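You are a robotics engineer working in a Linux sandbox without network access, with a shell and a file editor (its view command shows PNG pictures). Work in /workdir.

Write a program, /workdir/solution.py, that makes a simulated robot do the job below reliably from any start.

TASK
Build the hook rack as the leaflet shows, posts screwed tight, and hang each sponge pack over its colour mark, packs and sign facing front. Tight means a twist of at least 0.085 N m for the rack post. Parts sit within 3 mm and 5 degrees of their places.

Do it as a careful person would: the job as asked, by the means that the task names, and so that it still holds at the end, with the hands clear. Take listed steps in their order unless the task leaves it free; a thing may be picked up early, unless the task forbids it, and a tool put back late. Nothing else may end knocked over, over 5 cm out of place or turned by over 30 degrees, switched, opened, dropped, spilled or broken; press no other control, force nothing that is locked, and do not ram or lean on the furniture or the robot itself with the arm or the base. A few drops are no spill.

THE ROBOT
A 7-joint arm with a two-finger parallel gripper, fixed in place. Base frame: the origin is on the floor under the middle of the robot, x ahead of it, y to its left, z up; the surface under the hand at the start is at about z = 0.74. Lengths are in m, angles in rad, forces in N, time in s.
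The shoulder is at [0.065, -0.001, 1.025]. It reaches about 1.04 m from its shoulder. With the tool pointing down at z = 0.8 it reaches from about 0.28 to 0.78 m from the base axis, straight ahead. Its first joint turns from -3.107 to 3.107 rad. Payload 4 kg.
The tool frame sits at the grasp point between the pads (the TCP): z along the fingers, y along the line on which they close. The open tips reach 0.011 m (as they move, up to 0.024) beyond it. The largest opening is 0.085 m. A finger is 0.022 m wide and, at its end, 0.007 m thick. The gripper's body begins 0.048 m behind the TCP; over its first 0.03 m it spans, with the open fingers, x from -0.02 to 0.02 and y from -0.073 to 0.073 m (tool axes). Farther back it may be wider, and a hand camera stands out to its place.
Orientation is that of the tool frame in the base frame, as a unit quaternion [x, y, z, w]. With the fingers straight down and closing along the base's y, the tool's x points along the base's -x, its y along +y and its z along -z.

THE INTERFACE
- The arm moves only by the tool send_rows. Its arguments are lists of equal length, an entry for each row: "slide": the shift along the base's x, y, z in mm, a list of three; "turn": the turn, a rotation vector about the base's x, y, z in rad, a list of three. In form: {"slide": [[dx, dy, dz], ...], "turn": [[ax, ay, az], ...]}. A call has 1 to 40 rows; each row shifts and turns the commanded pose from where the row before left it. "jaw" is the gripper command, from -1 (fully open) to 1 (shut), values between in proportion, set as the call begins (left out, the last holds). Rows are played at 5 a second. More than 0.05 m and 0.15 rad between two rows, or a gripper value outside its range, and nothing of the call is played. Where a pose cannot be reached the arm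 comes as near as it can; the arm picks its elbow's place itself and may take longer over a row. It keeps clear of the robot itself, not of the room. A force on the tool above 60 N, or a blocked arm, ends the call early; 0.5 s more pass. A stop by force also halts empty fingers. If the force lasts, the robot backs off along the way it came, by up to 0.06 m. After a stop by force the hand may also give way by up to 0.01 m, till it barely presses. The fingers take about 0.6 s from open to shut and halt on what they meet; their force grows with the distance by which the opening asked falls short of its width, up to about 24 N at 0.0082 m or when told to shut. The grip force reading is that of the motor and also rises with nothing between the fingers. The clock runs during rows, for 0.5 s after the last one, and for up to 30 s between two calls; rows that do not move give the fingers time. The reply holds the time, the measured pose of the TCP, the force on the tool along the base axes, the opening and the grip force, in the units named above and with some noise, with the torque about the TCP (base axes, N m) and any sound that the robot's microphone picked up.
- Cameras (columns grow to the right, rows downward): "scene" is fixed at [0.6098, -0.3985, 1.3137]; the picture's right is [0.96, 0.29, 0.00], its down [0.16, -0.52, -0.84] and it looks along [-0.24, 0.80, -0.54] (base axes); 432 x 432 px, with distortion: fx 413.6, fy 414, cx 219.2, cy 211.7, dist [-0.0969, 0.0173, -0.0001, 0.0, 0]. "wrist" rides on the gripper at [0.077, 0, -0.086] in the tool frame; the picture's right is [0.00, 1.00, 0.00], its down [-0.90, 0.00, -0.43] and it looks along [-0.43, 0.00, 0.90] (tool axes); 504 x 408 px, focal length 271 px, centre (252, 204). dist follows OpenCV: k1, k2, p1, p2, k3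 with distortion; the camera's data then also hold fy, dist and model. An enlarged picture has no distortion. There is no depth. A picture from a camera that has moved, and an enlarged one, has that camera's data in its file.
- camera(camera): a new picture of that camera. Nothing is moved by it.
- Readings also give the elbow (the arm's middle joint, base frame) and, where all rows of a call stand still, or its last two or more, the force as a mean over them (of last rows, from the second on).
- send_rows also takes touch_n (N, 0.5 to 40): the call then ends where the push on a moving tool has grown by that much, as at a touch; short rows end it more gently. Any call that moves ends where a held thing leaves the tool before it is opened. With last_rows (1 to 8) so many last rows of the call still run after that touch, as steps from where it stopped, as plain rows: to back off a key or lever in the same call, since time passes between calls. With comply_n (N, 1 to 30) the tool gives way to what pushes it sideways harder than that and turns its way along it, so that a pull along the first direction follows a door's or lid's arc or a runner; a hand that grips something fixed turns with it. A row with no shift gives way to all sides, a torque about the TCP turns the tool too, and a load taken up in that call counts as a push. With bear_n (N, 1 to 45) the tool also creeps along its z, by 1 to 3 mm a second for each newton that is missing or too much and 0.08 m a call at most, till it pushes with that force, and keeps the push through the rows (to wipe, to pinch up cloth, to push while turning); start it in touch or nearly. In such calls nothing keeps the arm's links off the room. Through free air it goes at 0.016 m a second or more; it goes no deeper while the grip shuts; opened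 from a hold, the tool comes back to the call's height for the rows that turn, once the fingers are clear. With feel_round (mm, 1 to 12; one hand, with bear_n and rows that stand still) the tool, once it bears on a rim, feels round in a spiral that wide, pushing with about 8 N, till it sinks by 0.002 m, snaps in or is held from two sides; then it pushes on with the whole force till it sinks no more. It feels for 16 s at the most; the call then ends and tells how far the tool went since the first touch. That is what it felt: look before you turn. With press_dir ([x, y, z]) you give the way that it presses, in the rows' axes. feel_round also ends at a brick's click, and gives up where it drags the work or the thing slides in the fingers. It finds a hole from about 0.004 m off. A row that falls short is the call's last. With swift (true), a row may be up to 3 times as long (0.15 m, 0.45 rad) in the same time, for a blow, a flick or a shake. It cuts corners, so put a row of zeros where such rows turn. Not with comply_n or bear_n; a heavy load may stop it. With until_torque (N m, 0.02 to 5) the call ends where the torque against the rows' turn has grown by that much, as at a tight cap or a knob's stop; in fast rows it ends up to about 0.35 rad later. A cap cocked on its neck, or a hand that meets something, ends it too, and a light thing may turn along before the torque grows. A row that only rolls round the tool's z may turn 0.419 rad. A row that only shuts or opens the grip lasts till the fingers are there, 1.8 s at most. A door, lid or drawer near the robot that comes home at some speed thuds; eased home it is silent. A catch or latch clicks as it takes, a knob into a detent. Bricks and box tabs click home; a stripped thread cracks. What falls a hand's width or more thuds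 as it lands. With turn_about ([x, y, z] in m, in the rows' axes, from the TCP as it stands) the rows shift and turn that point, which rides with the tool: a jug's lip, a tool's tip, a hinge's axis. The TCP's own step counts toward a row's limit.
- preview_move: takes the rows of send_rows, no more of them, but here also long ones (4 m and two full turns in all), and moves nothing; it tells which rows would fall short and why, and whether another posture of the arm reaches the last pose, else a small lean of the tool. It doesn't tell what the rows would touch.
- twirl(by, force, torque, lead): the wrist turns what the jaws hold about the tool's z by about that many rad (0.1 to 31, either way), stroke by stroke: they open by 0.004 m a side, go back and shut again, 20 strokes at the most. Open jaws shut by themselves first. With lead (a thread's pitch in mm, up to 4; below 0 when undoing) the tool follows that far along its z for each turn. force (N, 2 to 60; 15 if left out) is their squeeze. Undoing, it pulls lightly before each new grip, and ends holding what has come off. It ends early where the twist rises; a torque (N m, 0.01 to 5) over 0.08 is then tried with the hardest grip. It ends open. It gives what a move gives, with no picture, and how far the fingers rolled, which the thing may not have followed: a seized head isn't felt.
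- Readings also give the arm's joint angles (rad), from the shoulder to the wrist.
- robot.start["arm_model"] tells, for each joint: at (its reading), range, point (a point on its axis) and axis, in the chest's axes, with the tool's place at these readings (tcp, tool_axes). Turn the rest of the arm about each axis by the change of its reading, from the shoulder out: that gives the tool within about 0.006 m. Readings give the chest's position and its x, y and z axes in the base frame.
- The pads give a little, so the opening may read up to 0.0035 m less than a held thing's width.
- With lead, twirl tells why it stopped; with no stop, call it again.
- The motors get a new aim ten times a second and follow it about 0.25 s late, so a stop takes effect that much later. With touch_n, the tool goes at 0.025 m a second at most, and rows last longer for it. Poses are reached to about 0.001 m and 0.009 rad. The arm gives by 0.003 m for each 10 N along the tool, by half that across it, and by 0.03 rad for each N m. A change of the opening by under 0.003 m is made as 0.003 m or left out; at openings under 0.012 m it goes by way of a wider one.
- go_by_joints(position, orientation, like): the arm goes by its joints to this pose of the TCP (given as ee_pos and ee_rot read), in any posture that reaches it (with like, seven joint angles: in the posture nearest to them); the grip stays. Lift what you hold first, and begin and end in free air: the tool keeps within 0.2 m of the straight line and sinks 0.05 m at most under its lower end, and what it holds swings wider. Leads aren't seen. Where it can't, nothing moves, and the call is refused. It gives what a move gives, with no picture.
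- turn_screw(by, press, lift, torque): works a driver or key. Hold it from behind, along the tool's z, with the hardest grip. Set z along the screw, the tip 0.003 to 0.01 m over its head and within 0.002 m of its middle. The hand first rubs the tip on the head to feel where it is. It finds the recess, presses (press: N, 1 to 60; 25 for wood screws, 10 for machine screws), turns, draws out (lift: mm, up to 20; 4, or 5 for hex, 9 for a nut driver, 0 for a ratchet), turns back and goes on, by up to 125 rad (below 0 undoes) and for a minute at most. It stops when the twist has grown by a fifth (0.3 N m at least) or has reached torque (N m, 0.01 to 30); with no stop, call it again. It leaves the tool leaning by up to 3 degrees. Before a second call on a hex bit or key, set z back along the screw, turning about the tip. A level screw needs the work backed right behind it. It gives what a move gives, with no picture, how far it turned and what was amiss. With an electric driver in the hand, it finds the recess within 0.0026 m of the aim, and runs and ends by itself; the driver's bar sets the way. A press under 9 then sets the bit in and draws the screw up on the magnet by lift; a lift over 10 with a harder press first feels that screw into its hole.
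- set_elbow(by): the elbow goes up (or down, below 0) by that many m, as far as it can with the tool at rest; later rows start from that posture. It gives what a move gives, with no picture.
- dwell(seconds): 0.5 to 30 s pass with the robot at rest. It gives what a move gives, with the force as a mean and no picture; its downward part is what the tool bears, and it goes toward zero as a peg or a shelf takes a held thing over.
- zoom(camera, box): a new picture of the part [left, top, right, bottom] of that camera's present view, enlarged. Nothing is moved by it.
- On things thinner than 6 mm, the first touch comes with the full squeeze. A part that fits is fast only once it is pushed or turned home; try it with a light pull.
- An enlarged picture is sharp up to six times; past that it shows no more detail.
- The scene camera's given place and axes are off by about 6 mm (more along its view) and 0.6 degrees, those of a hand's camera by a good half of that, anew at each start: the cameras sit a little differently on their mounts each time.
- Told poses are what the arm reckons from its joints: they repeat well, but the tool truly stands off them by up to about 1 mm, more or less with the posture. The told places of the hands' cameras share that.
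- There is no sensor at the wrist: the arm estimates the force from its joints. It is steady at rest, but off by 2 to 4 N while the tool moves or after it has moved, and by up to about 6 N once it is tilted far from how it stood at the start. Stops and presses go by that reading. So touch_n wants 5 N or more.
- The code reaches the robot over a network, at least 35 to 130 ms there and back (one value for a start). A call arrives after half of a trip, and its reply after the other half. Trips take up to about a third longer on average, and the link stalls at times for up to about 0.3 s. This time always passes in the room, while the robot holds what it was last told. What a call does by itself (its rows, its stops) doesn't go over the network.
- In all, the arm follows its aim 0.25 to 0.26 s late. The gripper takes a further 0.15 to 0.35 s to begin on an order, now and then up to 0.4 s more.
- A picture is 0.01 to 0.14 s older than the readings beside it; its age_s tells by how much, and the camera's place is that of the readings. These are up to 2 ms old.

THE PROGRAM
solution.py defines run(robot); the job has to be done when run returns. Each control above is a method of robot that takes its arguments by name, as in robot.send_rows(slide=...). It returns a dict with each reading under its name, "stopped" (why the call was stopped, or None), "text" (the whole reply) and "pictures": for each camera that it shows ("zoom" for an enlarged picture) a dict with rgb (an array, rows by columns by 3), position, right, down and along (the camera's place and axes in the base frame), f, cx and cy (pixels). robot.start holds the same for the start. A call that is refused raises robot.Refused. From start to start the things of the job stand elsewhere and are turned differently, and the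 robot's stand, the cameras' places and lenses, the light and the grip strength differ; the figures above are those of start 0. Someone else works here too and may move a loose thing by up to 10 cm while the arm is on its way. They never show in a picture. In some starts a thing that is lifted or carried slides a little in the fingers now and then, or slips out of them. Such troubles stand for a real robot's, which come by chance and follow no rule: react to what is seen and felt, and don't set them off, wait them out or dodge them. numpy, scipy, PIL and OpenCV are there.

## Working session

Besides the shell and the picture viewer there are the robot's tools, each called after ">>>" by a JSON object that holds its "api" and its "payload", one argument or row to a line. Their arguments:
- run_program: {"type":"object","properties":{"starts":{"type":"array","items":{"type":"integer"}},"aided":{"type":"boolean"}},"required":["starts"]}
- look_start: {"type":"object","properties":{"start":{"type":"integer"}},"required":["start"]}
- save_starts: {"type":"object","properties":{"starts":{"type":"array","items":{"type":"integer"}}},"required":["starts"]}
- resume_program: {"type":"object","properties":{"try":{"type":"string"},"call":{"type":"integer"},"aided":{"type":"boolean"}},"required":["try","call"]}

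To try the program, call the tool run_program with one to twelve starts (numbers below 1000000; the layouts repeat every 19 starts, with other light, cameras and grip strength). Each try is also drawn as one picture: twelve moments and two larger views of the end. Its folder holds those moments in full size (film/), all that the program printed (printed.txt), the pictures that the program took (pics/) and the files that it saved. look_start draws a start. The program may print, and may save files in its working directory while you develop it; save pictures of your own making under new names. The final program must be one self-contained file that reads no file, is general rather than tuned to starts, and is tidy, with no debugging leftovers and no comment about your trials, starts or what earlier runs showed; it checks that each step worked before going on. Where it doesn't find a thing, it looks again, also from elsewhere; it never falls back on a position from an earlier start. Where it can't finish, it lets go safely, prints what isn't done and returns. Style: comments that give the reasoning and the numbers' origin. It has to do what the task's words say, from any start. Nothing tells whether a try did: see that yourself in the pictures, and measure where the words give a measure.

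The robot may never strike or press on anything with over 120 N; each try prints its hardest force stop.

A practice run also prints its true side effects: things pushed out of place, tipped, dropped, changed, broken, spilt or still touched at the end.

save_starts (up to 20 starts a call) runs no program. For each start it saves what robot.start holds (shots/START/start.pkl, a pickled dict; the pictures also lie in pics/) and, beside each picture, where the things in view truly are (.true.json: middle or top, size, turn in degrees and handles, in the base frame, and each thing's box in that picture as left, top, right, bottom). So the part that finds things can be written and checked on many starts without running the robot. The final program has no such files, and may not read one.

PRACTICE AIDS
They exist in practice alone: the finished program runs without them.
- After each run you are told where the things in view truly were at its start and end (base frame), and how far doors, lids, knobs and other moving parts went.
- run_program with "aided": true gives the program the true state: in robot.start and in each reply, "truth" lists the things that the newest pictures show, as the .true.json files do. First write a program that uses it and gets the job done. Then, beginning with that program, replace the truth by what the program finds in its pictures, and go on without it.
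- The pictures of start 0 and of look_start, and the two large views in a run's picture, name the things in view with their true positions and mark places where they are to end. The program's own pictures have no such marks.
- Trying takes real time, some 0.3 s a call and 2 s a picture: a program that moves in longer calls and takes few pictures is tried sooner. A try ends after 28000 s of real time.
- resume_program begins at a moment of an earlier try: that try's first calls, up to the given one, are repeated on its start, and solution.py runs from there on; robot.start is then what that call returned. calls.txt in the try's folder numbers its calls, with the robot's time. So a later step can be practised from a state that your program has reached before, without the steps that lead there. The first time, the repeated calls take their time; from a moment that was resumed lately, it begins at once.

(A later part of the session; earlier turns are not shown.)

```bash
cd /workdir && cat src/h_job.py
```

```text
# ---------------------------------------------------------------- the job

class Slot:
    """A place in the rack for one part, which comes down into it from a height.

    The part is in once it is no more than slack short of its place.
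    """

    def __init__(self, name, kind, place, height=0.0, slack=2.0):
        self.name, self.kind, self.place, self.height, self.slack = name, kind, place, height, slack
        self.offers = PACK_OFFERS if kind is PACKS else OFFERS


# Where a part won't go on, it is offered again this far aside (mm, mm, degrees), as the fits are close.
OFFERS = [shift(x, y) @ turn(Z * yaw * DEG) for x, y, yaw in (
    (0, 0, 0), (0, 0.8, 0), (0, -0.8, 0), (1.3, 0, 0), (-1.3, 0, 0), (0, 0, 0.5), (0, 0, -0.5),
    (0, 1.8, 0), (0, -1.8, 0))]
# For a pack its hook is taken to dip and swivel by these degrees: earlier packs tip the bar by up to 3.
PACK_OFFERS = [turn((dip * DEG, 0, yaw * DEG))
               for dip, yaw in ((1.2, 0), (3.2, 0), (-0.8, 0), (1.2, 2), (1.2, -2), (5, 0))]
BAR_Y, BAR_Z = STUDS[0][1], PLATE + SHOULDER + 0.5
HOOKS_Z = BAR_Z + NOTCH_FLOOR + ROD_Z
SIDES = ("left", "middle", "right")
PACK_Y = -34.0  # the leaflet's view from above has the packs this far in front of the bar
# In the leaflet's order. Each part starts about 10 mm above whatever it goes onto.
# A post sinks onto its stud only as far as the thread's start, about 5 mm above the plate.
SLOTS = ([Slot(f"{side} post", POSTS, shift(x, y, PLATE), 22, 7.5) for side, (x, y) in zip(SIDES[::2], STUDS)]
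         + [Slot("bar", BARS, shift(0, BAR_Y, BAR_Z), 47, 5)]
         + [Slot(f"{side} hook", HOOKS, shift(x, BAR_Y, BAR_Z + NOTCH_FLOOR), 32, 2.2) for side, x in zip(SIDES, MARKS)]
         + [Slot(f"{side} pack", PACKS, shift(x, BAR_Y + PACK_Y, BAR_Z + NOTCH_FLOOR + ROD_Z - 6 - HOLE_Z), 0, 4)
            for side, x in zip(SIDES, MARKS)]
         + [Slot("sign", SIGNS, shift(0, BAR_Y, BAR_Z + BAR_HEIGHT), 29, 6)])
HOOK_SAG = 3 * DEG  # the play of its saddle lets a hook dip by this much
LEVELLING = [grip for x in (-35, 35) for grip in grips((x, 0, 6), Y, [0], 6, 0)]  # on the bar, between the hooks
DRAW = 2.5      # the rings' play of 0.7 mm, and what the arm gives under about 3 N
OVERTILT = DEG  # about what the pads give under the packs' leverage
PRESS = 14      # N: with what a part is pushed home; the pads hold about twice that
SHOVING = 8     # the opening with which a part is pushed: a broad front, with no gap for a hook's saddle
RELEASE = 8     # how much wider than a part the fingers open to let it go
TWIST = 0.15    # N m: well over the 0.085 asked for, as the wrist only estimates it
REACH = 695     # how far from its first axis the arm can hold a post upright over a stud
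SETBACKS = 8    # the job is given up after so many in a row


class Job:
    def __init__(self, robot):
        self.robot, self.arm = robot, Arm(robot)
        self.scene, self.mark_colours, self.surveyed = None, None, False
        self.held, self.grip, self.hold = None, None, None  # the part, how it is held, its pose in the tool
        self.setbacks = 0

    # ------------------------------------------------------------ getting about

    def body(self):
        shape = hand(round(self.arm.opening))
        return shape + self.held.kind.shape.moved(self.hold) if self.held else shape

    def play(self, poses, **options):
        stopped = self.arm.play(poses, **options)
        if stopped:
            raise Trouble(f"the arm stopped: {stopped}")

    def move(self, goal, speed=20, **options):
        self.play(glide(self.arm.tool, goal, speed), **options)

    def ways(self, goal):
        """Ways up, across and down to a pose, the lowest first, as the arguments for each leg's glide.

        A part is rather carried round things than high over them, as long as it stays over the table.
        A hand that has reached under something has to draw back along its fingers first.
        """
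        arm = self.arm

        def raised(T, height, upright):
            T = pose((*T[:2, 3], max(T[2, 3], height)), tool_axes(tool_yaw(T)) if upright else T[:3, :3])
            return T if arm.strain(T) < 1.5 else arm.within_reach(T, T[:3, 3])

        lowest, halfway = max(arm.tool[2, 3], goal[2, 3]), (arm.tool + goal)[:3, 3] / 2
        aside = unit(np.cross((goal - arm.tool)[:3, 3], Z))
        bows = [by * aside for by in (0, 50, -50, 100, -100, 150, -150)
                if by == 0 or self.held and self.scene.on_table(halfway + by * aside)]
        starts = [arm.tool @ shift(z=-back) for back in (0, 60, 120, 180)]
        heights = [0, *np.arange(lowest, max(lowest, 1100) + 90, 30)]
        for start, height, upright in itertools.product(starts, heights, (False, True)):
            up, over = (raised(T, height, upright) if height else T for T in (start, goal))
            spin = wrap(tool_yaw(over) - tool_yaw(up))
            turns = [(spin, 0), (spin - np.copysign(FULL, spin), 0), (spin, FULL), (spin, -FULL)]
            for turning, bow in itertools.product(turns, bows):
                legs = [(start, up), (up, over, *turning, bow), (over, goal)]
                yield legs if start is starts[0] else [(arm.tool, start), *legs]

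    def clear_way(self, goal, hazards=NOTHING):
        """The lowest way to a pose that passes well clear of everything, and of some further points; or None.

        If it can, it also leaves room for the held part to slide or swing down in the fingers.
        """
        arm, body = self.arm, self.body()
        points = np.vstack([self.scene.obstacles(self.held), hazards]) if self.scene else NOTHING
        ends = [(T[:3, 3], min(8, clearance(points, body, T) - 1.5)) for T in (arm.tool, goal)]
        if ends[1][1] < 0:
            return None

        def clear(T, sag):
            # Near its ends a way may be as tight as they are.
            wanted = min(20, *(room + max(0, np.linalg.norm(T[:3, 3] - end) - 90) / 4 for end, room in ends))
            sag = min(sag, *(np.linalg.norm(T[:2, 3] - end[:2]) for end, _ in ends))
            return clearance(points, body, T) >= wanted and all(
                clearance(points, self.held.kind.shape, shift(z=-by) @ T @ self.hold) > 2
                for by in np.arange(sag, 10, -15))

        for sag in (self.held.kind.sag, 0) if self.held else (0,):
            for legs in self.ways(goal):
                poses = [T for a, b, *more in legs for T in glide(a, b, 25, *more)]
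                if arm.can_follow(poses[1:]) and all(clear(T, sag) for T in poses):
                    return legs
        return None

    def travel(self, goal, hazards=NOTHING):
        arm = self.arm
        if arm.flipped and not self.held:
            LOG('flipped', arm.reply['joint angles'])
            arm.unwind()
        legs = self.clear_way(goal, hazards) or len(hazards) and self.clear_way(goal)
        if not legs:
            raise Trouble("there is no clear way for the hand")
        self.play([T for a, b, *more in legs for T in glide(a, b, 30 if self.held else 45, *more)])
        arm.raise_elbow()
        if np.linalg.norm((arm.tool - goal)[:3, 3]) > 30:  #DBG
            LOG('missed', (arm.tool - goal)[:3, 3], rotvec(arm.tool @ inv(goal)), arm.reply['joint angles'])  #DBG

    def reach(self, goal):
        """Travel to a pose that has to be met closely."""
        arm = self.arm
        self.travel(goal)
        if np.linalg.norm((arm.tool - goal)[:3, 3]) > 2:  # as when it set out pressing on something
            self.move(goal, 8, touch_n=10)
        if np.linalg.norm((arm.tool - goal)[:3, 3]) > 4 or np.linalg.norm(rotvec(arm.tool @ inv(goal))) > 0.04:
            LOG('missed', (arm.tool - goal)[:3, 3], rotvec(arm.tool @ inv(goal)), arm.reply['joint angles'])
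            raise Trouble("the arm fell short of a pose")

    def look_from(self, point, out, aside, up, pitch=15, yaw=0):
        """Bring the camera to a place given from a point, as the robot faces it.

        If there is no room or reach for that, it goes higher, and then nearer to the robot. The fingers
        open out of the picture only there, as they may not have the room where the hand comes from.
        """
        arm, hazards = self.arm, self.scene.hazards()
        azimuth, points = bearing(point - arm.shoulder), np.vstack([self.scene.obstacles(), hazards])
        for nearer, more in itertools.product((0, 70, 140, 210), range(0, 200, 20)):
            eye = point + (out - nearer) * heading(azimuth) + aside * heading(azimuth + HALF / 2) + (up + more) * Z
            T = arm.viewpoint(eye, azimuth + yaw * DEG, pitch)
            if arm.strain(T) < np.inf and clearance(points, hand(85), T) > 25:
                break
        else:
            raise Trouble("no room to look from")
        self.travel(T, hazards)
        if arm.opening < 80:
            arm.jaws(85)

    def round_the_rack(self):
        """Bring the camera to three places over the rack, one after the other."""
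        for aside in (-110, 0, 110):
            yield self.look_from(apply(self.scene.base, (0, 0, BAR_Z - 20)), -90, aside, 230, 20)

    # ------------------------------------------------------------ finding things

    def prepare(self):
        """Find the base, calibrate the camera on it, and survey the table."""
        arm = self.arm
        start = arm.azimuth(arm.tool)
        arm.unwind()
        arm.jaws(85)
        for radius, swing in itertools.product((520, 620, 430), (-20, -40, 0, -60, 20, -80, 40, 60)):
            azimuth = start + swing * DEG
            self.travel(arm.viewpoint(arm.shoulder * [1, 1, 0] + radius * heading(azimuth) + 1180 * Z, azimuth, 22))
            base = find_base(arm.picture())
            if base is not None:
                break
        else:
            raise Trouble("the base is nowhere to be seen")
        self.scene = scene = Scene(base)
        views, close = [], []
        # From this high the hand clears the posts, and on the robot's side it clears the leaflet.
        marks = apply(base, np.vstack(BASE.drawn)[:, :3])
        for out, aside, pitch, yaw in ((-130, 0, 25, 0), (-20, 150, 0, 80), (-20, -90, 35, 80), (60, 0, 0, 0),
                                       (-20, -150, 0, -80), (-20, 90, 35, -80)):
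            self.look_from(marks.mean(0), out, aside, 320, pitch, yaw)
            views.append(arm.picture())
            close.append(arm.close_up(marks))
        fingers = arm.close_up(apply(arm.tool, Shape(pads(arm.opening)).corners))
        arm.mount, scene.base, score = calibrate(close, fingers, base)
        LOG('mount', arm.mount[:3, 3], rotvec(arm.mount) * 1000, desc(scene.base), score)
        if score < 0.5:
            raise Trouble("the camera's calibration doesn't fit")
        for view in views:
            view.remount(arm.mount)
        scene.table_colour = table_colour(views, scene.base)
        self.mark_colours = [hue(views, apply(scene.base, circle((x, MARK_Y, PLATE), 6)[:, :3])) for x in MARKS]
        self.survey(views)
        self.surveyed = True

    def survey(self, views=(), shift_by=0):
        """Look over the whole table; shift_by moves the viewpoints, to see past what hid something."""
        scene, views = self.scene, list(views)
        centre = scene.base[:3, 3]
        for out, aside, pitch in ((20, 280, 18), (20, 0, 18), (20, -280, 18),
                                  (-190, -260, 20), (-190, 0, 15), (-190, 260, 20)):
            self.look_from(centre, out + shift_by / 2, aside + shift_by, 400, pitch)
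            views.append(self.arm.mosaic())
        middle = pose((*centre[:2], TABLE)) @ turn(Z * bearing(centre - self.arm.shoulder)) @ shift(x=-30)
        half = (340, 520)
        if scene.leaflet is None:
            field = Field(views, middle, half, scene.table_colour, 4)
            field.explain(BASE, scene.base, flat=True)
            guess = field.search(LEAFLET_FOOT, turn(-Z * 135 * DEG), 1, HALF / 2)[0]  # it faces the robot
            scene.leaflet = fit(LEAFLET_FOOT, guess, views, (5, 5, 0.5, 0.3, 0.3, 2), (4, 2, 1))[0]
        field = scene.take_stock(views, middle, half)
        scene.clutter = field.clutter()
        if scene.complete and not any(thing.doubtful for thing in scene.loose):
            scene.strangers = scene.clutter
        scene.note_ground(field.grid[field.top])

    def find_rack(self):
        """Look for the base again after it has moved."""
        arm, scene, views = self.arm, self.scene, []
        for aside in (-110, 110):
            self.look_from(scene.base[:3, 3], -60, aside, 400)
            views.append(arm.picture())
        for base in (B for B in map(find_base, views) if B is not None):
            scene.move_rack(pose((*base[:2, 3], scene.base[2, 3])) @ turn(Z * bearing(base[:3, 0])))
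        scene.remeasure_rack(views, 3)
        self.survey(views)

    def close_ups(self, thing, extra=False):
        """Whole and enlarged pictures of a thing, from its left and right."""
        arm, whole, close = self.arm, [], []
        side = np.sign(np.cross(thing.middle - arm.shoulder, arm.tool[:3, 3] - thing.middle)[2]) or 1
        for out, aside, pitch in [(-60, 90 * side, 15), (-60, -90 * side, 15)] + [(90, 0, 0)] * extra:
            self.look_from(thing.middle, out, aside, 220, pitch)
            whole.append(arm.picture())
            close.append(arm.close_up(thing.solid.corners))
        return whole, close

    def face(self, thing, views):
        """Tell a part's front from its back; if these views don't, by looking squarely at its faces."""
        arm, others = self.arm, self.scene.others(thing)
        thing.read_print(views, others)
        normal = apply(turn(-Z * bearing(thing.middle - arm.shoulder)), thing.pose[:3, 1])
        for out, aside, _ in sorted([170 * normal, -170 * normal], key=lambda v: v[0]):
            if not thing.faced:
                self.look_from(thing.middle, out, aside, 220, 15 - out / 7)
                thing.read_print([arm.close_up(thing.solid.corners)], others)

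    def candidates(self, slot):
        """The loose parts that could go into a slot: first one that is at it, then upright and plain ones."""
        things = [t for t in self.scene.loose if t.kind is slot.kind]
        if slot.kind is PACKS:
            wanted = MARKS.index(round(slot.place[0, 3]))
            things = [t for t in things if np.argmax(np.array(self.mark_colours) @ t.colour) == wanted]
        middle = apply(self.scene.base @ slot.place, slot.kind.middle)
        return sorted(things, key=lambda t: (t.snags, np.linalg.norm(t.middle - middle) > 45,
                                             t.pose[2, 2] < 0.9, -t.score))

    def nearly_in(self, thing, slot):
        off = inv(self.scene.base @ slot.place) @ thing.pose
        return (thing.kind is not POSTS and np.linalg.norm(off[:3, 3]) < 35
                and min(np.linalg.norm(rotvec(off @ turn(Z * spin))) for spin in thing.kind.spins) < 25 * DEG)

    def confirm(self, thing, again):
        """Measure a loose part closely. If it isn't there, search round its place. Tells whether it is known now."""
< truncated lines 273-666 >
...move(arm.drawn_back(arm.tool, 60), 10)
        if thing and any(np.linalg.norm((P - thing.pose)[:2, 3]) < 50 for P in self.scene.perches(thing.kind)):
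            self.look_in_rack(thing)

    def look_in_rack(self, thing):
        """See whether the rack has caught a part that dropped over it."""
        scene, views = self.scene, [self.arm.picture() for _ in self.round_the_rack()]
        scene.loose.remove(thing)
        for found in scene.identify(views, thing.kind, 1, [(scene.perches(thing.kind), True)]):
            thing.pose = found.pose
        scene.loose.append(thing)

    def check_doubts(self):
        """Look closely at the parts that have dropped, or that matched only weakly from afar."""
        for _ in range(5):
            doubtful = [t for t in self.scene.loose if t.kind.holds and t.doubtful]
            if doubtful:
                self.confirm(min(doubtful, key=lambda thing: thing.score), True)

    def regain(self):
        """Find all loose parts again, before the hand comes near one unawares."""
        self.check_doubts()
        if not self.scene.complete:
            self.hunt(self.setbacks)

    # ------------------------------------------------------------ fitting a part

    def farthest_stud(self, base):
        return max(np.linalg.norm((apply(base, (*stud, 0)) - self.arm.shoulder)[:2]) for stud in STUDS)

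    def fetch_base(self):
        """Draw the base nearer, by as little as lets the upright hand reach over both studs with ease."""
        arm, scene = self.arm, self.scene
        # Two fingertips behind its far edge steer it like a wheelbarrow.
        far = np.sign((scene.base[:3, 3] - arm.shoulder) @ scene.base[:3, 1])
        goals = [scene.base @ turn(Z * yaw * DEG / 2) @ shift(y=-far * way) @ turn(Z * yaw * DEG / 2)
                 for way in range(10, 47, 4) for yaw in sorted(range(-12, 13, 2), key=abs)]
        goal = min(goals, key=lambda B: max(self.farthest_stud(B), REACH - 30))
        for _ in range(4):
            self.clear_round(apply(goal, BASE.cloud), 12)
        if scene.neighbour(apply(goal, BASE.cloud), 3, None):
            raise Trouble("a part lies in the base's way")
        arm.jaws(70)
        points = scene.obstacles()
        tips = (0, far * (BASE.corners[:, 1].max() + 11), 3)  # half a finger's width behind the edge
        tools = [pose(tips, frame(turn(X * far * lean * DEG)[:3, :3] @ -Z, side * X)) @ shift(z=-fingertip(70))
                 for lean in (0, 6, 12, 18) for side in (1, -1)]
        behind = scene.base @ shift(y=far * 8)
        tool = min(tools, key=lambda T: arm.strain(shift(z=30) @ behind @ T) + abs(arm.posture(behind @ T)[3]) / 5
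                   + 9 * (clearance(points, hand(70), behind @ T) < 1))
        self.reach(shift(z=30) @ behind @ tool)
        self.move(behind @ tool, 4, touch_n=8)
        # It takes up to 20 N to slide the base.
        arm.play(glide(arm.tool, scene.base @ tool, 3) + glide(scene.base @ tool, goal @ tool, 3), touch_n=36)
        scene.adrift = True
        self.move(pose(far * 6 * goal[:3, 1]) @ arm.tool, 4)
        self.move(shift(z=30) @ arm.tool, 10)
        self.find_rack()
        if self.farthest_stud(scene.base) > REACH:
            raise Trouble("the base is still too far away")

    def install(self, slot):
        scene = self.scene
        for _ in range(6):
            thing = self.locate(slot)
            # A part that is on already, but not in its place, needs only the route's last step.
            first = -2 if self.nearly_in(thing, slot) else 0
            route = self.route(slot)[first:]
            cloud = thing.kind.shape.cloud[::4]
            swept = np.vstack([apply(P, cloud) for P in route])
            if self.clear_round(swept, 4, thing):  # another part lies in its way
                continue
            plan = self.plan(thing, [route], True)
            if plan:
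                break
            # It may have to be set down better, or the hand may be hemmed in at either end.
            if not (self.park(thing, self.fitting_grips(thing, route))
                    or self.clear_round(apply(thing.pose, cloud), 60, thing) or self.clear_round(swept, 30, thing)
                    or self.shove(thing)):
                raise Trouble(f"there is no way to grip the {thing.kind.name}")
        else:
            raise Trouble(f"no grip takes the {thing.kind.name} to its place")
        grip, start, route = plan
        spin = inv(self.route(slot)[-1]) @ route[-1]
        self.pick(thing, grip, start)
        if first:
            self.follow(route[:1], 14)
        else:
            self.carry(route[0])
        self.insert(slot, first, spin)
        self.let_go()
        scene.loose.remove(thing)
        thing.pose, scene.fitted[slot.name] = self.route(slot)[-1], thing
        whole, close = self.close_ups(thing, extra=slot.kind.long)  # views from along an edge don't tell its height
        scene.remeasure_rack(whole, 2)
        if not self.check(slot, close):
            raise Trouble(f"the {slot.name} isn't in its place")

    def insert(self, slot, first, spin):
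        """Bring the held part from the start of its route into its slot."""
        arm = self.arm

        def short_of(P):
            if not self.holding():
                return 0.0  # it may well have dropped into its place, which the check will show
            if slot.kind.long and arm.opening > self.grip.width + 1.2:
                return np.inf  # it levers the fingers apart: a ring has run down beside its pin
            felt = np.linalg.norm((arm.tool @ offered - P)[:3, 3])
            if slot.kind is POSTS and felt < slot.slack:
                return felt  # it is pushed along its length, so unlike the others it can't have swung aside
            self.measure_hold(in_rack=True)
            seen = np.linalg.norm((arm.tool @ self.hold - P)[:3, 3])
            # If the sign's far ring stands on its pin, the near one swings down as though all had slid home.
            return max(felt, seen) if slot.kind is SIGNS else seen

        for offer in slot.offers:
            view = self.measure_hold(in_rack=bool(first))
            self.scene.remeasure_rack([view, arm.picture()], 1)
            route = [P @ spin for P in self.route(slot, offer)[first:]]
            offered, passed = self.hold, self.follow(route)
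            short = short_of(route[-1])
            LOG('short', round(short, 2), np.linalg.norm((arm.tool - route[-1] @ inv(self.hold))[:3, 3]).round(2), arm.force, arm.opening)
            # One that is on but rubs is pushed home, and rings always are.
            if (slot.kind.long or short > slot.slack) and short < slot.height - 15 and self.holding():
                self.follow([shift(z=-3) @ route[-1]], PRESS)
                short = short_of(route[-1])
                LOG('pushed', round(short, 2), arm.force, arm.opening)
            if short < slot.slack and (slot.kind is not POSTS or self.screw(shift(z=short) @ route[-1])):
                return
            arm.play(passed[::-1])
        raise Trouble(f"the {slot.name} won't go on")

    def level_bar(self):
        """Right the bar, which the packs have tipped by the play of its rings, some 4 degrees.

        The fingers reach down past the sign, square the bar between their pads and draw it to the
        front. That takes up the play, so the rings lean on the pins and can't tip again.
        """
        arm, scene = self.arm, self.scene
        bar, gap = scene.fitted["bar"], 22
        points = scene.obstacles(bar)
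        tool = min((bar.pose @ grip.tool for grip in LEVELLING),
                   key=lambda T: arm.strain(T) + abs(arm.posture(T)[3]) / 5
                   + 9 * (clearance(points, hand(gap), T) < 1.5))
        above = shift(z=80) @ tool  # the sign's top is 70 mm above the bar's foot
        above = arm.within_reach(above, apply(above, Z * fingertip(gap)))
        arm.jaws(gap)
        self.reach(above)
        self.move(tool, 5, touch_n=8)
        arm.jaws(0)
        F, width = arm.force @ scene.base[:3, :3], arm.opening  #DBG
        past_square = turn(-scene.base[:3, 0] * OVERTILT, bar.pose[:3, 3])
        self.move(pose(-DRAW * scene.base[:3, 1]) @ past_square @ tool, 1.5)
        LOG('level', F.round(1), (arm.force @ scene.base[:3, :3]).round(1), width, arm.opening)
        arm.jaws(gap)
        self.move(tool, 5)
        self.move(above, 8)

    def screw(self, P):
        """Screw down the held post, which stands on its stud at that pose. Tells whether it came tight."""
        arm = self.arm
        start = arm.tool  #DBG
        if self.by_pin() or angle_between(arm.tool[:3, 2], -Z) > 2.5 * DEG:  # the hand has to turn about its axis
            arm.jaws(self.grip.gap)
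            self.move(P @ self.grip.tool, 4, touch_n=8)
            self.hold = inv(self.grip.tool)
            LOG('regrip')
        for _ in range(3):  # the thread has about seven turns, and a call makes about four
            stopped = arm.note(self.robot.twirl(by=31, force=20, torque=TWIST, lead=1.25))
            LOG("twirl", arm.reply["time_s"], round(start[2, 3] - arm.tool[2, 3], 2), arm.reply["torque"], arm.reply["text"].split("chest axes")[1][54:].replace("\n", "; "))
            if stopped:
                return True
        arm.jaws(0)
        return False

    def in_place(self, slot, views, margin):
        """Whether the views show a fitted part in its place. Gives that, and the part as measured."""
        scene, thing = self.scene, self.scene.fitted[slot.name]
        place = scene.base @ slot.place @ turn(X * HOOK_SAG * (slot.kind is HOOKS))
        others = scene.others(thing)
        fits = [thing.remeasured(views, others, closely=True)]
        if slot.kind.long:  # one ring may have missed, and stand on its pin (4 degrees) or beside it (3 degrees)
            missed = [thing.pose @ turn(angles * DEG, x * X) for x, _ in STUDS
                      for angles in (np.sign(x) * 4 * Y, 3 * Z, -3 * Z)]
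            fits += [Thing(slot.kind, T).remeasured(views, others, leaning=True) for T in missed]
        now = max(fits, key=lambda found: found.score + 0.03 * (found is fits[0]))
        off = now.middle - apply(place, slot.kind.middle)
        turned = (angle_between(now.pose[:3, 2], Z) if slot.kind is POSTS
                  else np.linalg.norm(rotvec(inv(place) @ now.pose)))
        D = inv(place) @ now.pose  #DBG
        LOG('CHECK', slot.name, off @ place[:3, :3], rotvec(D) / DEG, round(np.linalg.norm(off), 1), round(now.score, 2), self.arm.reply['time_s'])
        # A little inside the 3 mm and 5 degrees that are allowed. Heights are harder to measure from above.
        return (now.score > 0.8 * slot.kind.sure / margin and np.hypot(*off[:2]) < 2.6 * margin
                and abs(off[2]) < 3 * margin and turned < 4.4 * DEG * margin), now

    def check(self, slot, views, margin=1.0):
        """Measure a fitted part. If a second look also shows it out of place, it counts as loose again."""
        scene, thing = self.scene, self.scene.fitted[slot.name]
        hangs = slot.kind in (HOOKS, PACKS)
        # Bar and sign have been felt to sit on their pins, whose play is finer than what pictures tell.
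        margin = 2.0 if slot.kind.long else max(margin, 1.2 * (slot.kind is POSTS))
        good, now = self.in_place(slot, views, margin)
        if not good:
            good, now = self.in_place(slot, self.close_ups(thing, extra=True)[1], margin)
        if hangs or not good:
            thing.pose, thing.score = now.pose, now.score
        if not good:
            scene.loose.append(scene.fitted.pop(slot.name))
        return good

    def inspect(self):
        """Look the finished rack over, as later steps may have upset earlier ones."""
        scene = self.scene
        corners = np.vstack([thing.solid.corners for thing in scene.fitted.values()])
        views = [self.arm.close_up(corners) for _ in self.round_the_rack()]
        scene.remeasure_rack(views, 1)
        # The parts now hide each other, so they are measured less finely than when they were fitted.
        upset = [slot.name for slot in SLOTS if not self.check(slot, views, 1.25 if slot.kind is PACKS else 1.6)]
        if upset:
            if "sign" in scene.fitted:  # it may be in the way, and it goes on last again
                scene.loose.append(scene.fitted.pop("sign"))
            raise Trouble(f"no longer in place: {', '.join(upset)}")

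    def finish(self):
        """Level the bar and look the rack over, until the hooks dip by clearly less than the 5 degrees allowed."""
        for limit in (4.0, 4.0, 4.3, 4.5):
            self.level_bar()
            self.inspect()
            dips = [np.arcsin(thing.pose[2, 1]) for thing in self.scene.fitted.values() if thing.kind is HOOKS]
            LOG('DIP', round(np.median(dips) / DEG, 2))
            if np.median(dips) < limit * DEG:
                return
        raise Trouble("the hooks dip too far")

    def undone(self):
        return [slot for slot in SLOTS if not self.scene or slot.name not in self.scene.fitted]

    def build(self):
        """Do the job, starting afresh from the first open step after each setback. Tells whether it is done."""
        most, last = 0, self.setbacks  # the most parts that were fitted yet, and the count of setbacks by then
        while self.setbacks < last + SETBACKS:
            try:
                if self.setbacks:
                    self.free_hand()
                if not self.surveyed:
                    self.prepare()
                if self.scene.adrift:
                    self.find_rack()
                self.regain()
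                if not self.scene.fitted and self.farthest_stud(self.scene.base) > REACH:
                    self.fetch_base()
                for slot in self.undone():
                    SNAP(self, SLOTS.index(slot))
                    self.install(slot)
                    if len(self.scene.fitted) > most:
                        most, last = len(self.scene.fitted), self.setbacks
                self.finish()
                return True
            except (Trouble, self.robot.Refused, ValueError) as trouble:  # the last: too little was seen to go by
                LOG('TROUBLE', trouble, _tb.format_exc() if isinstance(trouble, ValueError) else '')
                print("Setback:", trouble)
                self.setbacks += 4 if isinstance(trouble, Lost) else 1
        return False

    def give_up(self):
        """Let go and lift the hand clear. If no free place is found, a part is set down right where it is."""
        arm = self.arm
        with suppress(Trouble, self.robot.Refused, ValueError):
            self.free_hand()
        if self.holding():
            arm.move(shift(z=TABLE - arm.tool[2, 3]) @ arm.tool, 5, touch_n=5)
            arm.jaws(self.grip.width + RELEASE)
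        arm.move(shift(z=max(0, HIGH - arm.tool[2, 3])) @ arm.tool, 5, touch_n=15)
```

```bash
cd /workdir && sed -n 270,670p src/h_job.py
```

```text
    def confirm(self, thing, again):
        """Measure a loose part closely. If it isn't there, search round its place. Tells whether it is known now."""
        scene = self.scene
        whole, close = self.close_ups(thing, extra=again)
        others = scene.others(thing)
        now = thing.remeasured(close, others, closely=True)
        LOG('close', thing.kind.name, desc(now.pose), round(now.score, 2), (now.middle - thing.middle))
        # In an unusual pose fewer of its edges may show, so a second look asks for less.
        if now.score > (1, 0.85)[again] * thing.kind.sure and scene.possible(now) and not scene.scenery(now):
            thing.pose, thing.score, thing.strayed = now.pose, now.score, False
            if not thing.faced:
                self.face(thing, close)
            return thing.faced
        scene.loose.remove(thing)
        if again and thing.score > 0:
            scene.mirages.append(thing)
        self.search_round(thing.middle, whole)
        return False

    def search_round(self, point, views):
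        patch = pose((*point[:2], TABLE)) @ turn(Z * bearing(point - self.arm.shoulder))
        self.scene.take_stock(views, patch, (170, 170), leaning=True)

    def hunt(self, attempt):
        """Look for missing parts in the rack and all over the table, and closely at whatever unknown thing is new."""
        views = [self.arm.picture() for _ in self.round_the_rack()] if self.scene.fitted else []
        self.survey(views, (0, 70, -70)[attempt % 3])
        self.check_doubts()
        for heap in self.scene.new_heaps():
            if not self.scene.complete:
                self.search_round(heap, self.close_ups(Thing(PACKS, pose((*heap[:2], TABLE))), extra=True)[0])
        self.check_doubts()

    def locate(self, slot):
        """A loose part for a slot, measured closely just now."""
        self.scene.mirages.clear()
        for attempt in range(7):
            if not self.candidates(slot) or attempt == 4:
                self.hunt(attempt + self.setbacks)
            for thing in self.candidates(slot)[:1]:
                if self.confirm(thing, attempt > 0):
                    return thing
        raise Lost(f"no {slot.kind.name} is to be found")

    # ------------------------------------------------------------ planning a grip

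    def route(self, slot, offer=np.eye(4)):
        """The poses through which a part goes into its slot."""
        place = self.scene.base @ slot.place
        if slot.kind is not PACKS:
            return [shift(z=slot.height) @ place @ offer, place @ offer]
        # The hole follows the hook's rod over its bent tip, and then sinks onto it. The rod dips
        # under the pack, which takes it 1 mm toward the bar.
        hook = self.scene.fitted[slot.name.replace("pack", "hook")].pose @ offer
        holes = apply(hook, [np.array(HOOK_TIP) - 26 * Y, np.array(HOOK_TIP) - 6 * Y, HOOK_TIP,
                             (0, BEND_Y, ROD_Z), (0, PACK_Y - 1, ROD_Z), (0, PACK_Y - 1, ROD_Z - 2.7)])
        return [pose(hole - HOLE_Z * Z, place[:3, :3]) for hole in holes]

    def ranked(self, tool, routes):
        """The routes that the arm can take a part along with the tool at that pose on it.

        The easiest come first, and those that end well away from the table's edge.
        """
        arm, costs = self.arm, []
        for route in routes:
            first, last = route[0] @ tool, route[-1] @ tool
            if last[2, 2] < 0.1:  # the hand doesn't come from below
                costs.append((max(map(arm.strain, (first, last, last @ shift(z=-LEAST_BACK))))
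                              + abs(arm.posture(last)[3]) / 5 + 2 * (1 + last[2, 2]), route))
        inland = self.scene.inland(np.array([route[-1][:3, 3] for _, route in costs]).reshape(-1, 3))
        return sorted(((cost + brink, route) for (cost, route), brink in zip(costs, 2.5 - inland.clip(0, 100) / 40)
                       if cost < 8), key=lambda c: c[0])

    @staticmethod
    def first_clear(kind, tool, ranked, points, shut, opened):
        """The first of these routes that has room for the hand, also as it opens and draws back."""
        for cost, route in ranked[:40]:
            tools = [P @ tool for P in route]
            if (all(clearance(points, hand(round(shut)), T) > 1.5 for T in tools[::-1])
                    and all(clearance(points, hand(round(opened)), tools[-1] @ shift(z=-back)) > 2
                            for back in np.linspace(0, kind.back, 6))):
                return cost, route
        return np.inf, None

    def plan(self, thing, routes, fitting):
        """The easiest grip that takes a part from where it lies along one of the routes.

        Gives the grip, the part's pose as it is to be gripped, and the route; or None.
        """
        if not routes:
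            return None
        kind, points = thing.kind, self.scene.obstacles(thing)
        spins = [turn(Z * spin) for spin in kind.spins]
        starts = [[thing.pose @ S] for S in spins]
        routes = [[P @ S for P in route] for route in routes for S in spins]
        options = []
        for grip in (grip for grip in kind.grips if grip.fits or not fitting):
            cost, start = self.first_clear(kind, grip.take, self.ranked(grip.take, starts), points,
                                           grip.width, grip.gap)
            options.append((grip.cost + cost, grip, start))
        best, least = None, np.inf
        for cost, grip, start in sorted(options, key=lambda option: option[0]):
            if cost >= least - 0.3:  # no better one is to come, or hardly
                break
            more, route = self.first_clear(kind, grip.tool, self.ranked(grip.tool, routes), points,
                                           grip.width, grip.width + RELEASE)
            if cost + more < least:
                best, least = (grip, start[0], route), cost + more
        LOG('plan', kind.name, fitting, round(least, 2), best and (best[0].width, best[0].gap, best[0].take[:3, 2].round(2), np.array(self.arm.posture(best[1] @ best[0].take)), np.array(self.arm.posture(best[2][-1] @ best[0].tool))))
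        return best

    def free_places(self, thing, rest, points):
        """For each turn about the vertical, the places on the table that are roomy and near, the best first."""
        scene, kind, origin = self.scene, thing.kind, self.arm.shoulder * [1, 1, 0] + TABLE * Z
        azimuth, tree = bearing(scene.base[:3, 3] - origin), cKDTree(points[:, :2])
        spots = np.array([origin + radius * heading(azimuth + swing)
                          for radius in range(300, 660, 20) for swing in np.arange(-400, 400, 20) / radius])
        spots = spots[scene.on_table(spots)]
        # Should it slip or topple there, it is not to go over the table's edge.
        costs = np.linalg.norm(spots - thing.middle, axis=1) / 20 - scene.inland(spots).clip(0, 120) / 4
        outline = np.vstack([kind.shape.corners[::2], kind.shape.cloud[::len(kind.shape.cloud) // 50]])
        for yaw in [0] if kind is POSTS and rest[2, 2] > 0.9 else np.arange(12) * FULL / 12:
            turned = turn(Z * yaw) @ shift(*-apply(rest, kind.middle)[:2]) @ rest
            covered = (spots[:, None] + apply(turned, outline))[..., :2]
            room = tree.query(covered)[0].min(1).clip(0, 45) * scene.on_table(covered).all(1)
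            chosen = []
            for i in np.argsort(costs - room):
                if room[i] > 12 and all(np.linalg.norm(spots[i] - other) > 45 for other in chosen):
                    chosen.append(spots[i])
            yield [pose(spot) @ turned for spot in chosen[:30]]

    def places_at_posts(self, rest, points):
        """For each post, the poses all round it in which the sign leans on it like a ladder."""
        rest = turn(Z * HALF * (rest[1, 2] < 0)) @ rest
        gap = apply(rest, SIGN.corners)[:, 1].max() + 8.5  # from the post's axis; the shaft's radius is 7
        for post in (thing for thing in self.scene.fitted.values() if thing.kind is POSTS):
            places = [pose((*post.pose[:2, 3], TABLE)) @ turn(Z * yaw) @ shift(x, -gap) @ rest
                      for x in (-20, 20, -45, 45) for yaw in np.arange(36) * FULL / 36]
            yield [P for P in places if self.scene.on_table(apply(P, SIGN.corners)).all()
                   and clearance(points, SIGN, P) > 0.8]

    def parking(self, thing, rest, onward, keep_free=(), strain=0.5):
        """Routes down to places on the table at which one of the onward grips takes the part with little strain."""
        arm, kind, points = self.arm, thing.kind, np.vstack([self.scene.obstacles(thing), *keep_free])
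        toppled = inv(rest) @ kind.rests[1][0] if kind is BARS and -0.8 < rest[2, 2] < -0.3 else np.eye(4)
        tools = [(toppled @ turn(Z * spin) @ grip.take, grip.gap) for grip in onward for spin in kind.spins]
        tools = [(tool, gap) for tool, gap in tools if (rest @ tool)[2, 2] < -0.55]

        def handy(P):
            return all(np.abs(apply(P - T, kind.shape.corners)).max() > 15 for T in thing.tried) and any(
                arm.strain(P @ tool) < strain and all(
                    clearance(points, hand(round(gap)), P @ tool @ shift(z=-back)) > 2.5
                    for back in (0, kind.back / 2, kind.back)) for tool, gap in tools)

        propped = kind is SIGNS and 0.5 < rest[2, 2] < 0.8
        lists = list(self.places_at_posts(rest, points) if propped else self.free_places(thing, rest, points))
        # A hook is let go just above the table, as the fingertips may reach lower than it does.
        return [[shift(z=25) @ P, shift(z=2.5 * (kind is HOOKS)) @ P] for places in lists
                for P in itertools.islice(filter(handy, places), 72 // len(lists))]

    def fitting_grips(self, thing, route):
        """The grips with which a part could go along a route, were it to lie right for them."""
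        kind, points = thing.kind, self.scene.obstacles(thing)
        routes = [[P @ turn(Z * spin) for P in route] for spin in kind.spins]
        return [grip for grip in kind.grips if grip.fits and self.first_clear(
            kind, grip.tool, self.ranked(grip.tool, routes), points, grip.width, grip.width + RELEASE)[1]]

    def rests(self, thing):
        """The ways to set a part down: upright if possible, else more so than it lies, else as it lies."""
        kind, as_it_lies = thing.kind, pose(axes=thing.pose[:3, :3])
        upright, *others = (rest for rest, _ in kind.rests)
        return [upright, *(rest for rest in others + kind.props if rest[2, 2] > thing.pose[2, 2] + 0.3),
                shift(z=-apply(as_it_lies, kind.shape.corners)[:, 2].min()) @ as_it_lies]

    # ------------------------------------------------------------ handling a part

    def squeeze(self):
        """The opening to ask for. A pack is a light carton: 4 mm under its width gives about 7 N."""
        return self.grip.width - 4 if self.held.kind is PACKS else 0

    def holding(self):
        return self.held is not None and self.squeeze() + 1.5 < self.arm.opening < self.grip.width + 3

    def by_pin(self):
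        """Whether a post has slid so far that the fingers have shut on its 8 mm pin."""
        return self.held.kind is POSTS and self.arm.opening < 11

    def pick(self, thing, grip, start):
        arm, kind = self.arm, thing.kind
        grip.cost += 0.5  # so that another grip gets its turn if this one keeps failing
        arm.jaws(grip.gap)
        self.reach(arm.drawn_back(start @ grip.take, kind.back))
        for back, speed in ((15, 10), (0, 4)):
            # The part may have been moved since it was last seen.
            view = arm.close_up(apply(start, kind.shape.corners))
            others = self.scene.others(thing)
            if len(view.edges(kind.shape, start, others)) > 30:  # else the fingers hide it
                start, score = fit(kind.shape, start, [view], (1.5, 1.5, 0.2, 0.1, 0.1, 1), (2, 1, 0.5), others)
                LOG('hover', back, desc(start), round(score, 2))
                if score < 0.65 * kind.sure:
                    raise Trouble(f"the {kind.name} isn't where it was")
            self.move(start @ grip.take @ shift(z=-back), speed, touch_n=8)
        self.held, self.grip, self.hold = thing, grip, inv(grip.tool)
        arm.jaws(self.squeeze())
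        LOG('closed', arm.opening, arm.reply['grasp_force'], arm.force)
        if not self.holding() or arm.opening < grip.width - 4:
            self.held = None
            arm.jaws(grip.gap)
            raise Trouble(f"the fingers didn't close on the {kind.name}")
        grip.cost -= 0.5

    def carry(self, P):
        """Lift the held part and take it to a pose.

        It may slide down on the way and would then strike things sideways, so it comes in from
        above, after another look at how it lies in the fingers.
        """
        arm = self.arm
        self.move(shift(z=30) @ arm.tool, 8)
        self.measure_hold()
        if self.held.kind is SIGNS and np.linalg.norm((self.hold @ self.grip.tool)[:3, 3]) > 18:  # of the 30 mm gripped
            raise Trouble("the sign has slid nearly out of the fingers")
        above = shift(z=self.held.kind.sag) @ P @ inv(self.hold)
        above = above if arm.strain(above) < 1.5 else arm.within_reach(above, above[:3, 3])
        if arm.strain(above) < 3 and clearance(self.scene.obstacles(self.held), self.body(), above) > 8:
            self.travel(above)
            self.measure_hold()
        self.reach(P @ inv(self.hold))

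    def measure_hold(self, in_rack=False):
        """See how the part lies in the fingers now. In the rack other parts may hide it, which is no fault.

        Between flat pads it can only slide down and swivel. That matters, as one view tells little of depth.
        """
        arm, kind = self.arm, self.held.kind
        if not self.holding():
            raise Trouble(f"the {kind.name} has slipped out of the fingers")
        T = arm.tool @ self.hold
        view = arm.close_up(apply(T, kind.shape.corners))
        pads, closing = apply(arm.tool, (0, 0, fingertip(arm.opening) - 8)), arm.tool[:3, 1]
        axes = frame(closing, 0.05 * arm.tool[:3, 2] - Z)
        count = 5 if kind.long or self.by_pin() else 3  # these can move further without falling out
        if self.by_pin():
            T = shift(z=min(0, pads[2] - 8 - apply(T, Z * SHOULDER)[2])) @ T
        guesses = [pose(slide * axes[:, 1]) @ turn(closing * swivel * DEG, pads) @ T
                   for slide in (0, 4, 8, 14, 21)[:count] for swivel in (0, -5, 5, -11, 11)[:count]]
        slack = (3 if self.by_pin() else 0.25, 3, 0.3, 0.5, 0.5, 4)
        if kind is SIGNS and self.grip.fits:
            # It is seen edge on, so how far it has slid is told by the size of its ring.
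            ring = arm.close_up(apply(T, circle(near_ring(T, view.eye), 14)[:, :3]))
            T = best_fit(RIMS, guesses, [ring], (3, 20, 1, 2, 0.1, 0.1), (3, 1.5, 0.7, 0.3, 0.12), None, axes, pads)[0]
            guesses, slack = [T if in_rack else sight_through_ring(T, ring)], (0.1, 0.1, 0.3, 0.5, 0.5, 0.05)
        T, score = best_fit(kind.shape, guesses, [view], slack, (3, 1.5, 0.7, 0.4),
                            self.scene.others(self.held), axes, pads)
        D = inv(arm.tool) @ T @ self.grip.tool  #DBG
        LOG('hold', apply(D, Z * (fingertip(arm.opening) - 8)) - Z * (fingertip(arm.opening) - 8), rotvec(D) / DEG, round(score, 2))
        if score > 0.65 * kind.sure:
            self.hold = inv(arm.tool) @ T
        elif not in_rack:
            raise Trouble(f"the {kind.name} doesn't lie in the fingers as it should")
        self.held.pose = arm.tool @ self.hold
        return view

    def follow(self, route, force=7):
        """Take the held part slowly along a route, up to a touch. Gives the tool poses that it passed."""
        arm = self.arm
        tools = [arm.tool] + [P @ inv(self.hold) for P in route]
        poses = [T for a, b in zip(tools, tools[1:]) for T in glide(a, b, 3)]
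        arm.play(poses, touch_n=force)
        return poses[:1 + np.argmin([np.linalg.norm((T - arm.tool)[:3, 3]) for T in poses])]

    def let_go(self):
        arm, thing = self.arm, self.held
        thing.pose, self.held = arm.tool @ self.hold, None
        arm.jaws(self.grip.width + RELEASE)
        self.move(arm.drawn_back(arm.tool, thing.kind.back), 8)

    def set_down(self, route):
        """Lower the held part onto the table. The route's end is aimed past, as only a touch is sure."""
        self.measure_hold()
        self.follow([route[0], shift(z=-0.5) @ route[-1]], 5)
        self.let_go()

    def park(self, thing, fitting=(), keep_free=()):
        """Move a part to a free place, for when it is in the way or no grip takes it straight to its slot.

        Best is a place from which one of the fitting grips takes it. Else it should be one from which it can
        be turned further up, with the hand off the table and within 55 degrees of upright, or at worst 78.
        """
        rests = self.rests(thing)
        turning = [[grip for grip in thing.kind.grips if any(
            angle_between(T[:3, 2], -Z) < lean * DEG and clearance(NOTHING, hand(round(grip.width + RELEASE)), T) > 0
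            for T in (shift(z=TABLE) @ rest @ grip.tool for rest in rests[:-1]))] for lean in (55, 78)]
        thing.tried.append(thing.pose)
        for strain, rest in itertools.product((0.5, 2.5), rests):
            for onward in (fitting, *turning):
                plan = onward and self.plan(thing, self.parking(thing, rest, onward, keep_free, strain), False)
                if plan:
                    grip, start, route = plan
                    self.pick(thing, grip, start)
                    self.carry(route[0])
                    thing.score = 1.0  # the first choice among its like from now on
                    self.set_down(route)
                    return True
        thing.snags += 1
        return False

    def shoves(self, thing, points):
        """The shifts along the table that bring a part further into the open, each with the room that it then has."""
        scene, tall = self.scene, cKDTree(points[points[:, 2] > TABLE + 30, :2])
        in_the_way = points[points[:, 2] > thing.solid.corners[:, 2].min() + 6]
        for angle in np.arange(16) * FULL / 16:
            most = max(35, tall.query(thing.middle[:2])[0])  # the upright hand needs 40 to 60 mm
            for length in range(10, 200, 10):
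                way = length * heading(angle)
                T, middle = pose(way) @ thing.pose, thing.middle + way
                if (thing.kind.shape.distance(apply(inv(T), in_the_way)).min() < min(3, length / 10 - 2)
                        or scene.inland(middle) < min(20, scene.inland(thing.middle)) or most > 80):
                    break
                room = tall.query(middle[:2])[0]
                if room > most + 15:
                    most = room
                    yield way, room

    def shove(self, thing):
        """Push or rake a part that no grip can get at into the open. Tells whether the hand has room for that."""
        arm, points, fingers = self.arm, self.scene.obstacles(thing), hand(SHOVING)
        cloud = apply(thing.pose, thing.kind.shape.cloud)
        middle, height, everything, options = cloud.mean(0), np.ptp(cloud[:, 2]), np.vstack([points, cloud]), []
        level = cloud[:, 2].min() + np.clip(height / 4, 5, 10)  # low, so that it slides rather than tips
        ways = list(self.shoves(thing, points))
        for lean, swing, yaw in itertools.product((0, 15, 28, 40, 52, 65), *[np.arange(16) * FULL / 16] * 2):
            T = turn(heading(swing) * lean * DEG) @ pose(axes=tool_axes(yaw)) @ shift(z=-fingertip(SHOVING))
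            T = pose((*middle[:2], level - apply(T, Shape(pads(SHOVING)).corners)[:, 2].min())) @ T
            if (lean or not swing) and arm.strain(T) < 3 and clearance(points, fingers, T) > 2:
                # The fingers should meet it squarely, with their flanks or their backs.
                options += [(arm.strain(T) + lean / 20 + np.linalg.norm(way) / 60 - min(room, 70) / 12
                             + abs(np.sin(2 * (yaw - bearing(way)))), way, T) for way, room in ways]
        for _, way, T in sorted(options, key=lambda option: option[0])[:1500]:
            behind = next(by for by in itertools.count(10, 4) 
                          if fingers.distance(apply(inv(T), cloud[::3] + by * unit(way))).min() > 3)
            start = pose(-behind * unit(way)) @ T
            end, leave = pose(way + 4 * unit(way)) @ start, pose(way) @ start
            for over in (start, shift(z=height) @ start):
                inward, outward = [over @ shift(z=-60), over, start], [start, end, leave, leave @ shift(z=-60)]
                if all(arm.strain(P) < 3.5 and clearance(near, fingers, P) > 2
                       for near, stops in ((everything, inward[::-1]), (points, outward))
                       for a, b in zip(stops, stops[1:]) for P in glide(a, b, 15)):
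                    LOG('shove', thing.kind.name, way @ self.scene.base[:3, :3], T[:3, 2] @ self.scene.base[:3, :3], np.array(arm.posture(T)))
                    self.push(thing, way, inward, outward)
                    return True
        return False

    def push(self, thing, way, inward, outward):
        arm = self.arm
        arm.jaws(SHOVING)
        self.reach(inward[0])
        thing.score, thing.snags = 0.0, 0  # it will have to be looked for
        for T in inward[1:]:
            self.move(T, 5, touch_n=8)
        thing.pose = pose(way) @ thing.pose
        for T in outward[1:]:
            self.move(T, 5, touch_n=8)

    def clear_round(self, points, within, without=None):
        """Park the loose part that lies nearest to some points. Tells whether there was one, and it has gone."""
        thing = self.scene.neighbour(points, within, without)
        return thing is not None and (not self.confirm(thing, False) or self.park(thing, keep_free=[points]))

    def free_hand(self):
        """Leave the hand empty and clear after a setback."""
        arm, thing = self.arm, self.held
        if self.holding():
            thing.pose = arm.tool @ self.hold
            if any(self.nearly_in(thing, slot) for slot in self.undone() if slot.kind is thing.kind is PACKS):
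                return self.let_go()  # it is on its hook, which would come along
            tool, points = inv(self.hold), self.scene.obstacles(thing)
            for rest in self.rests(thing):
                routes = [[P @ turn(Z * spin) for P in route]
                          for route in self.parking(thing, rest, thing.kind.grips) for spin in thing.kind.spins]
                _, route = self.first_clear(thing.kind, tool, self.ranked(tool, routes), points,
                                            arm.opening, arm.opening + RELEASE)
                if route and self.clear_way(route[0] @ tool):
                    self.reach(route[0] @ tool)
                    break
            self.follow([shift(z=TABLE - arm.tool[2, 3]) @ arm.tool @ self.hold], 5)
            self.let_go()
            # It may have slid far in the fingers, so its height is better told by the table.
            thing.pose = shift(z=TABLE - thing.solid.corners[:, 2].min()) @ thing.pose
            return
        if thing:  # it has dropped, most likely onto the table below
            T = arm.tool @ self.hold
            thing.pose = pose((*T[:2, 3], TABLE)) @ turn(Z * bearing(T[:3, 0])) @ thing.kind.rests[0][0]
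            self.held, thing.faced, thing.score = None, not thing.kind.front, 0.0
            arm.jaws(self.grip.gap)
        arm.move(arm.drawn_back(arm.tool, 60), 10)
        if thing and any(np.linalg.norm((P - thing.pose)[:2, 3]) < 50 for P in self.scene.perches(thing.kind)):
            self.look_in_rack(thing)

    def look_in_rack(self, thing):
```

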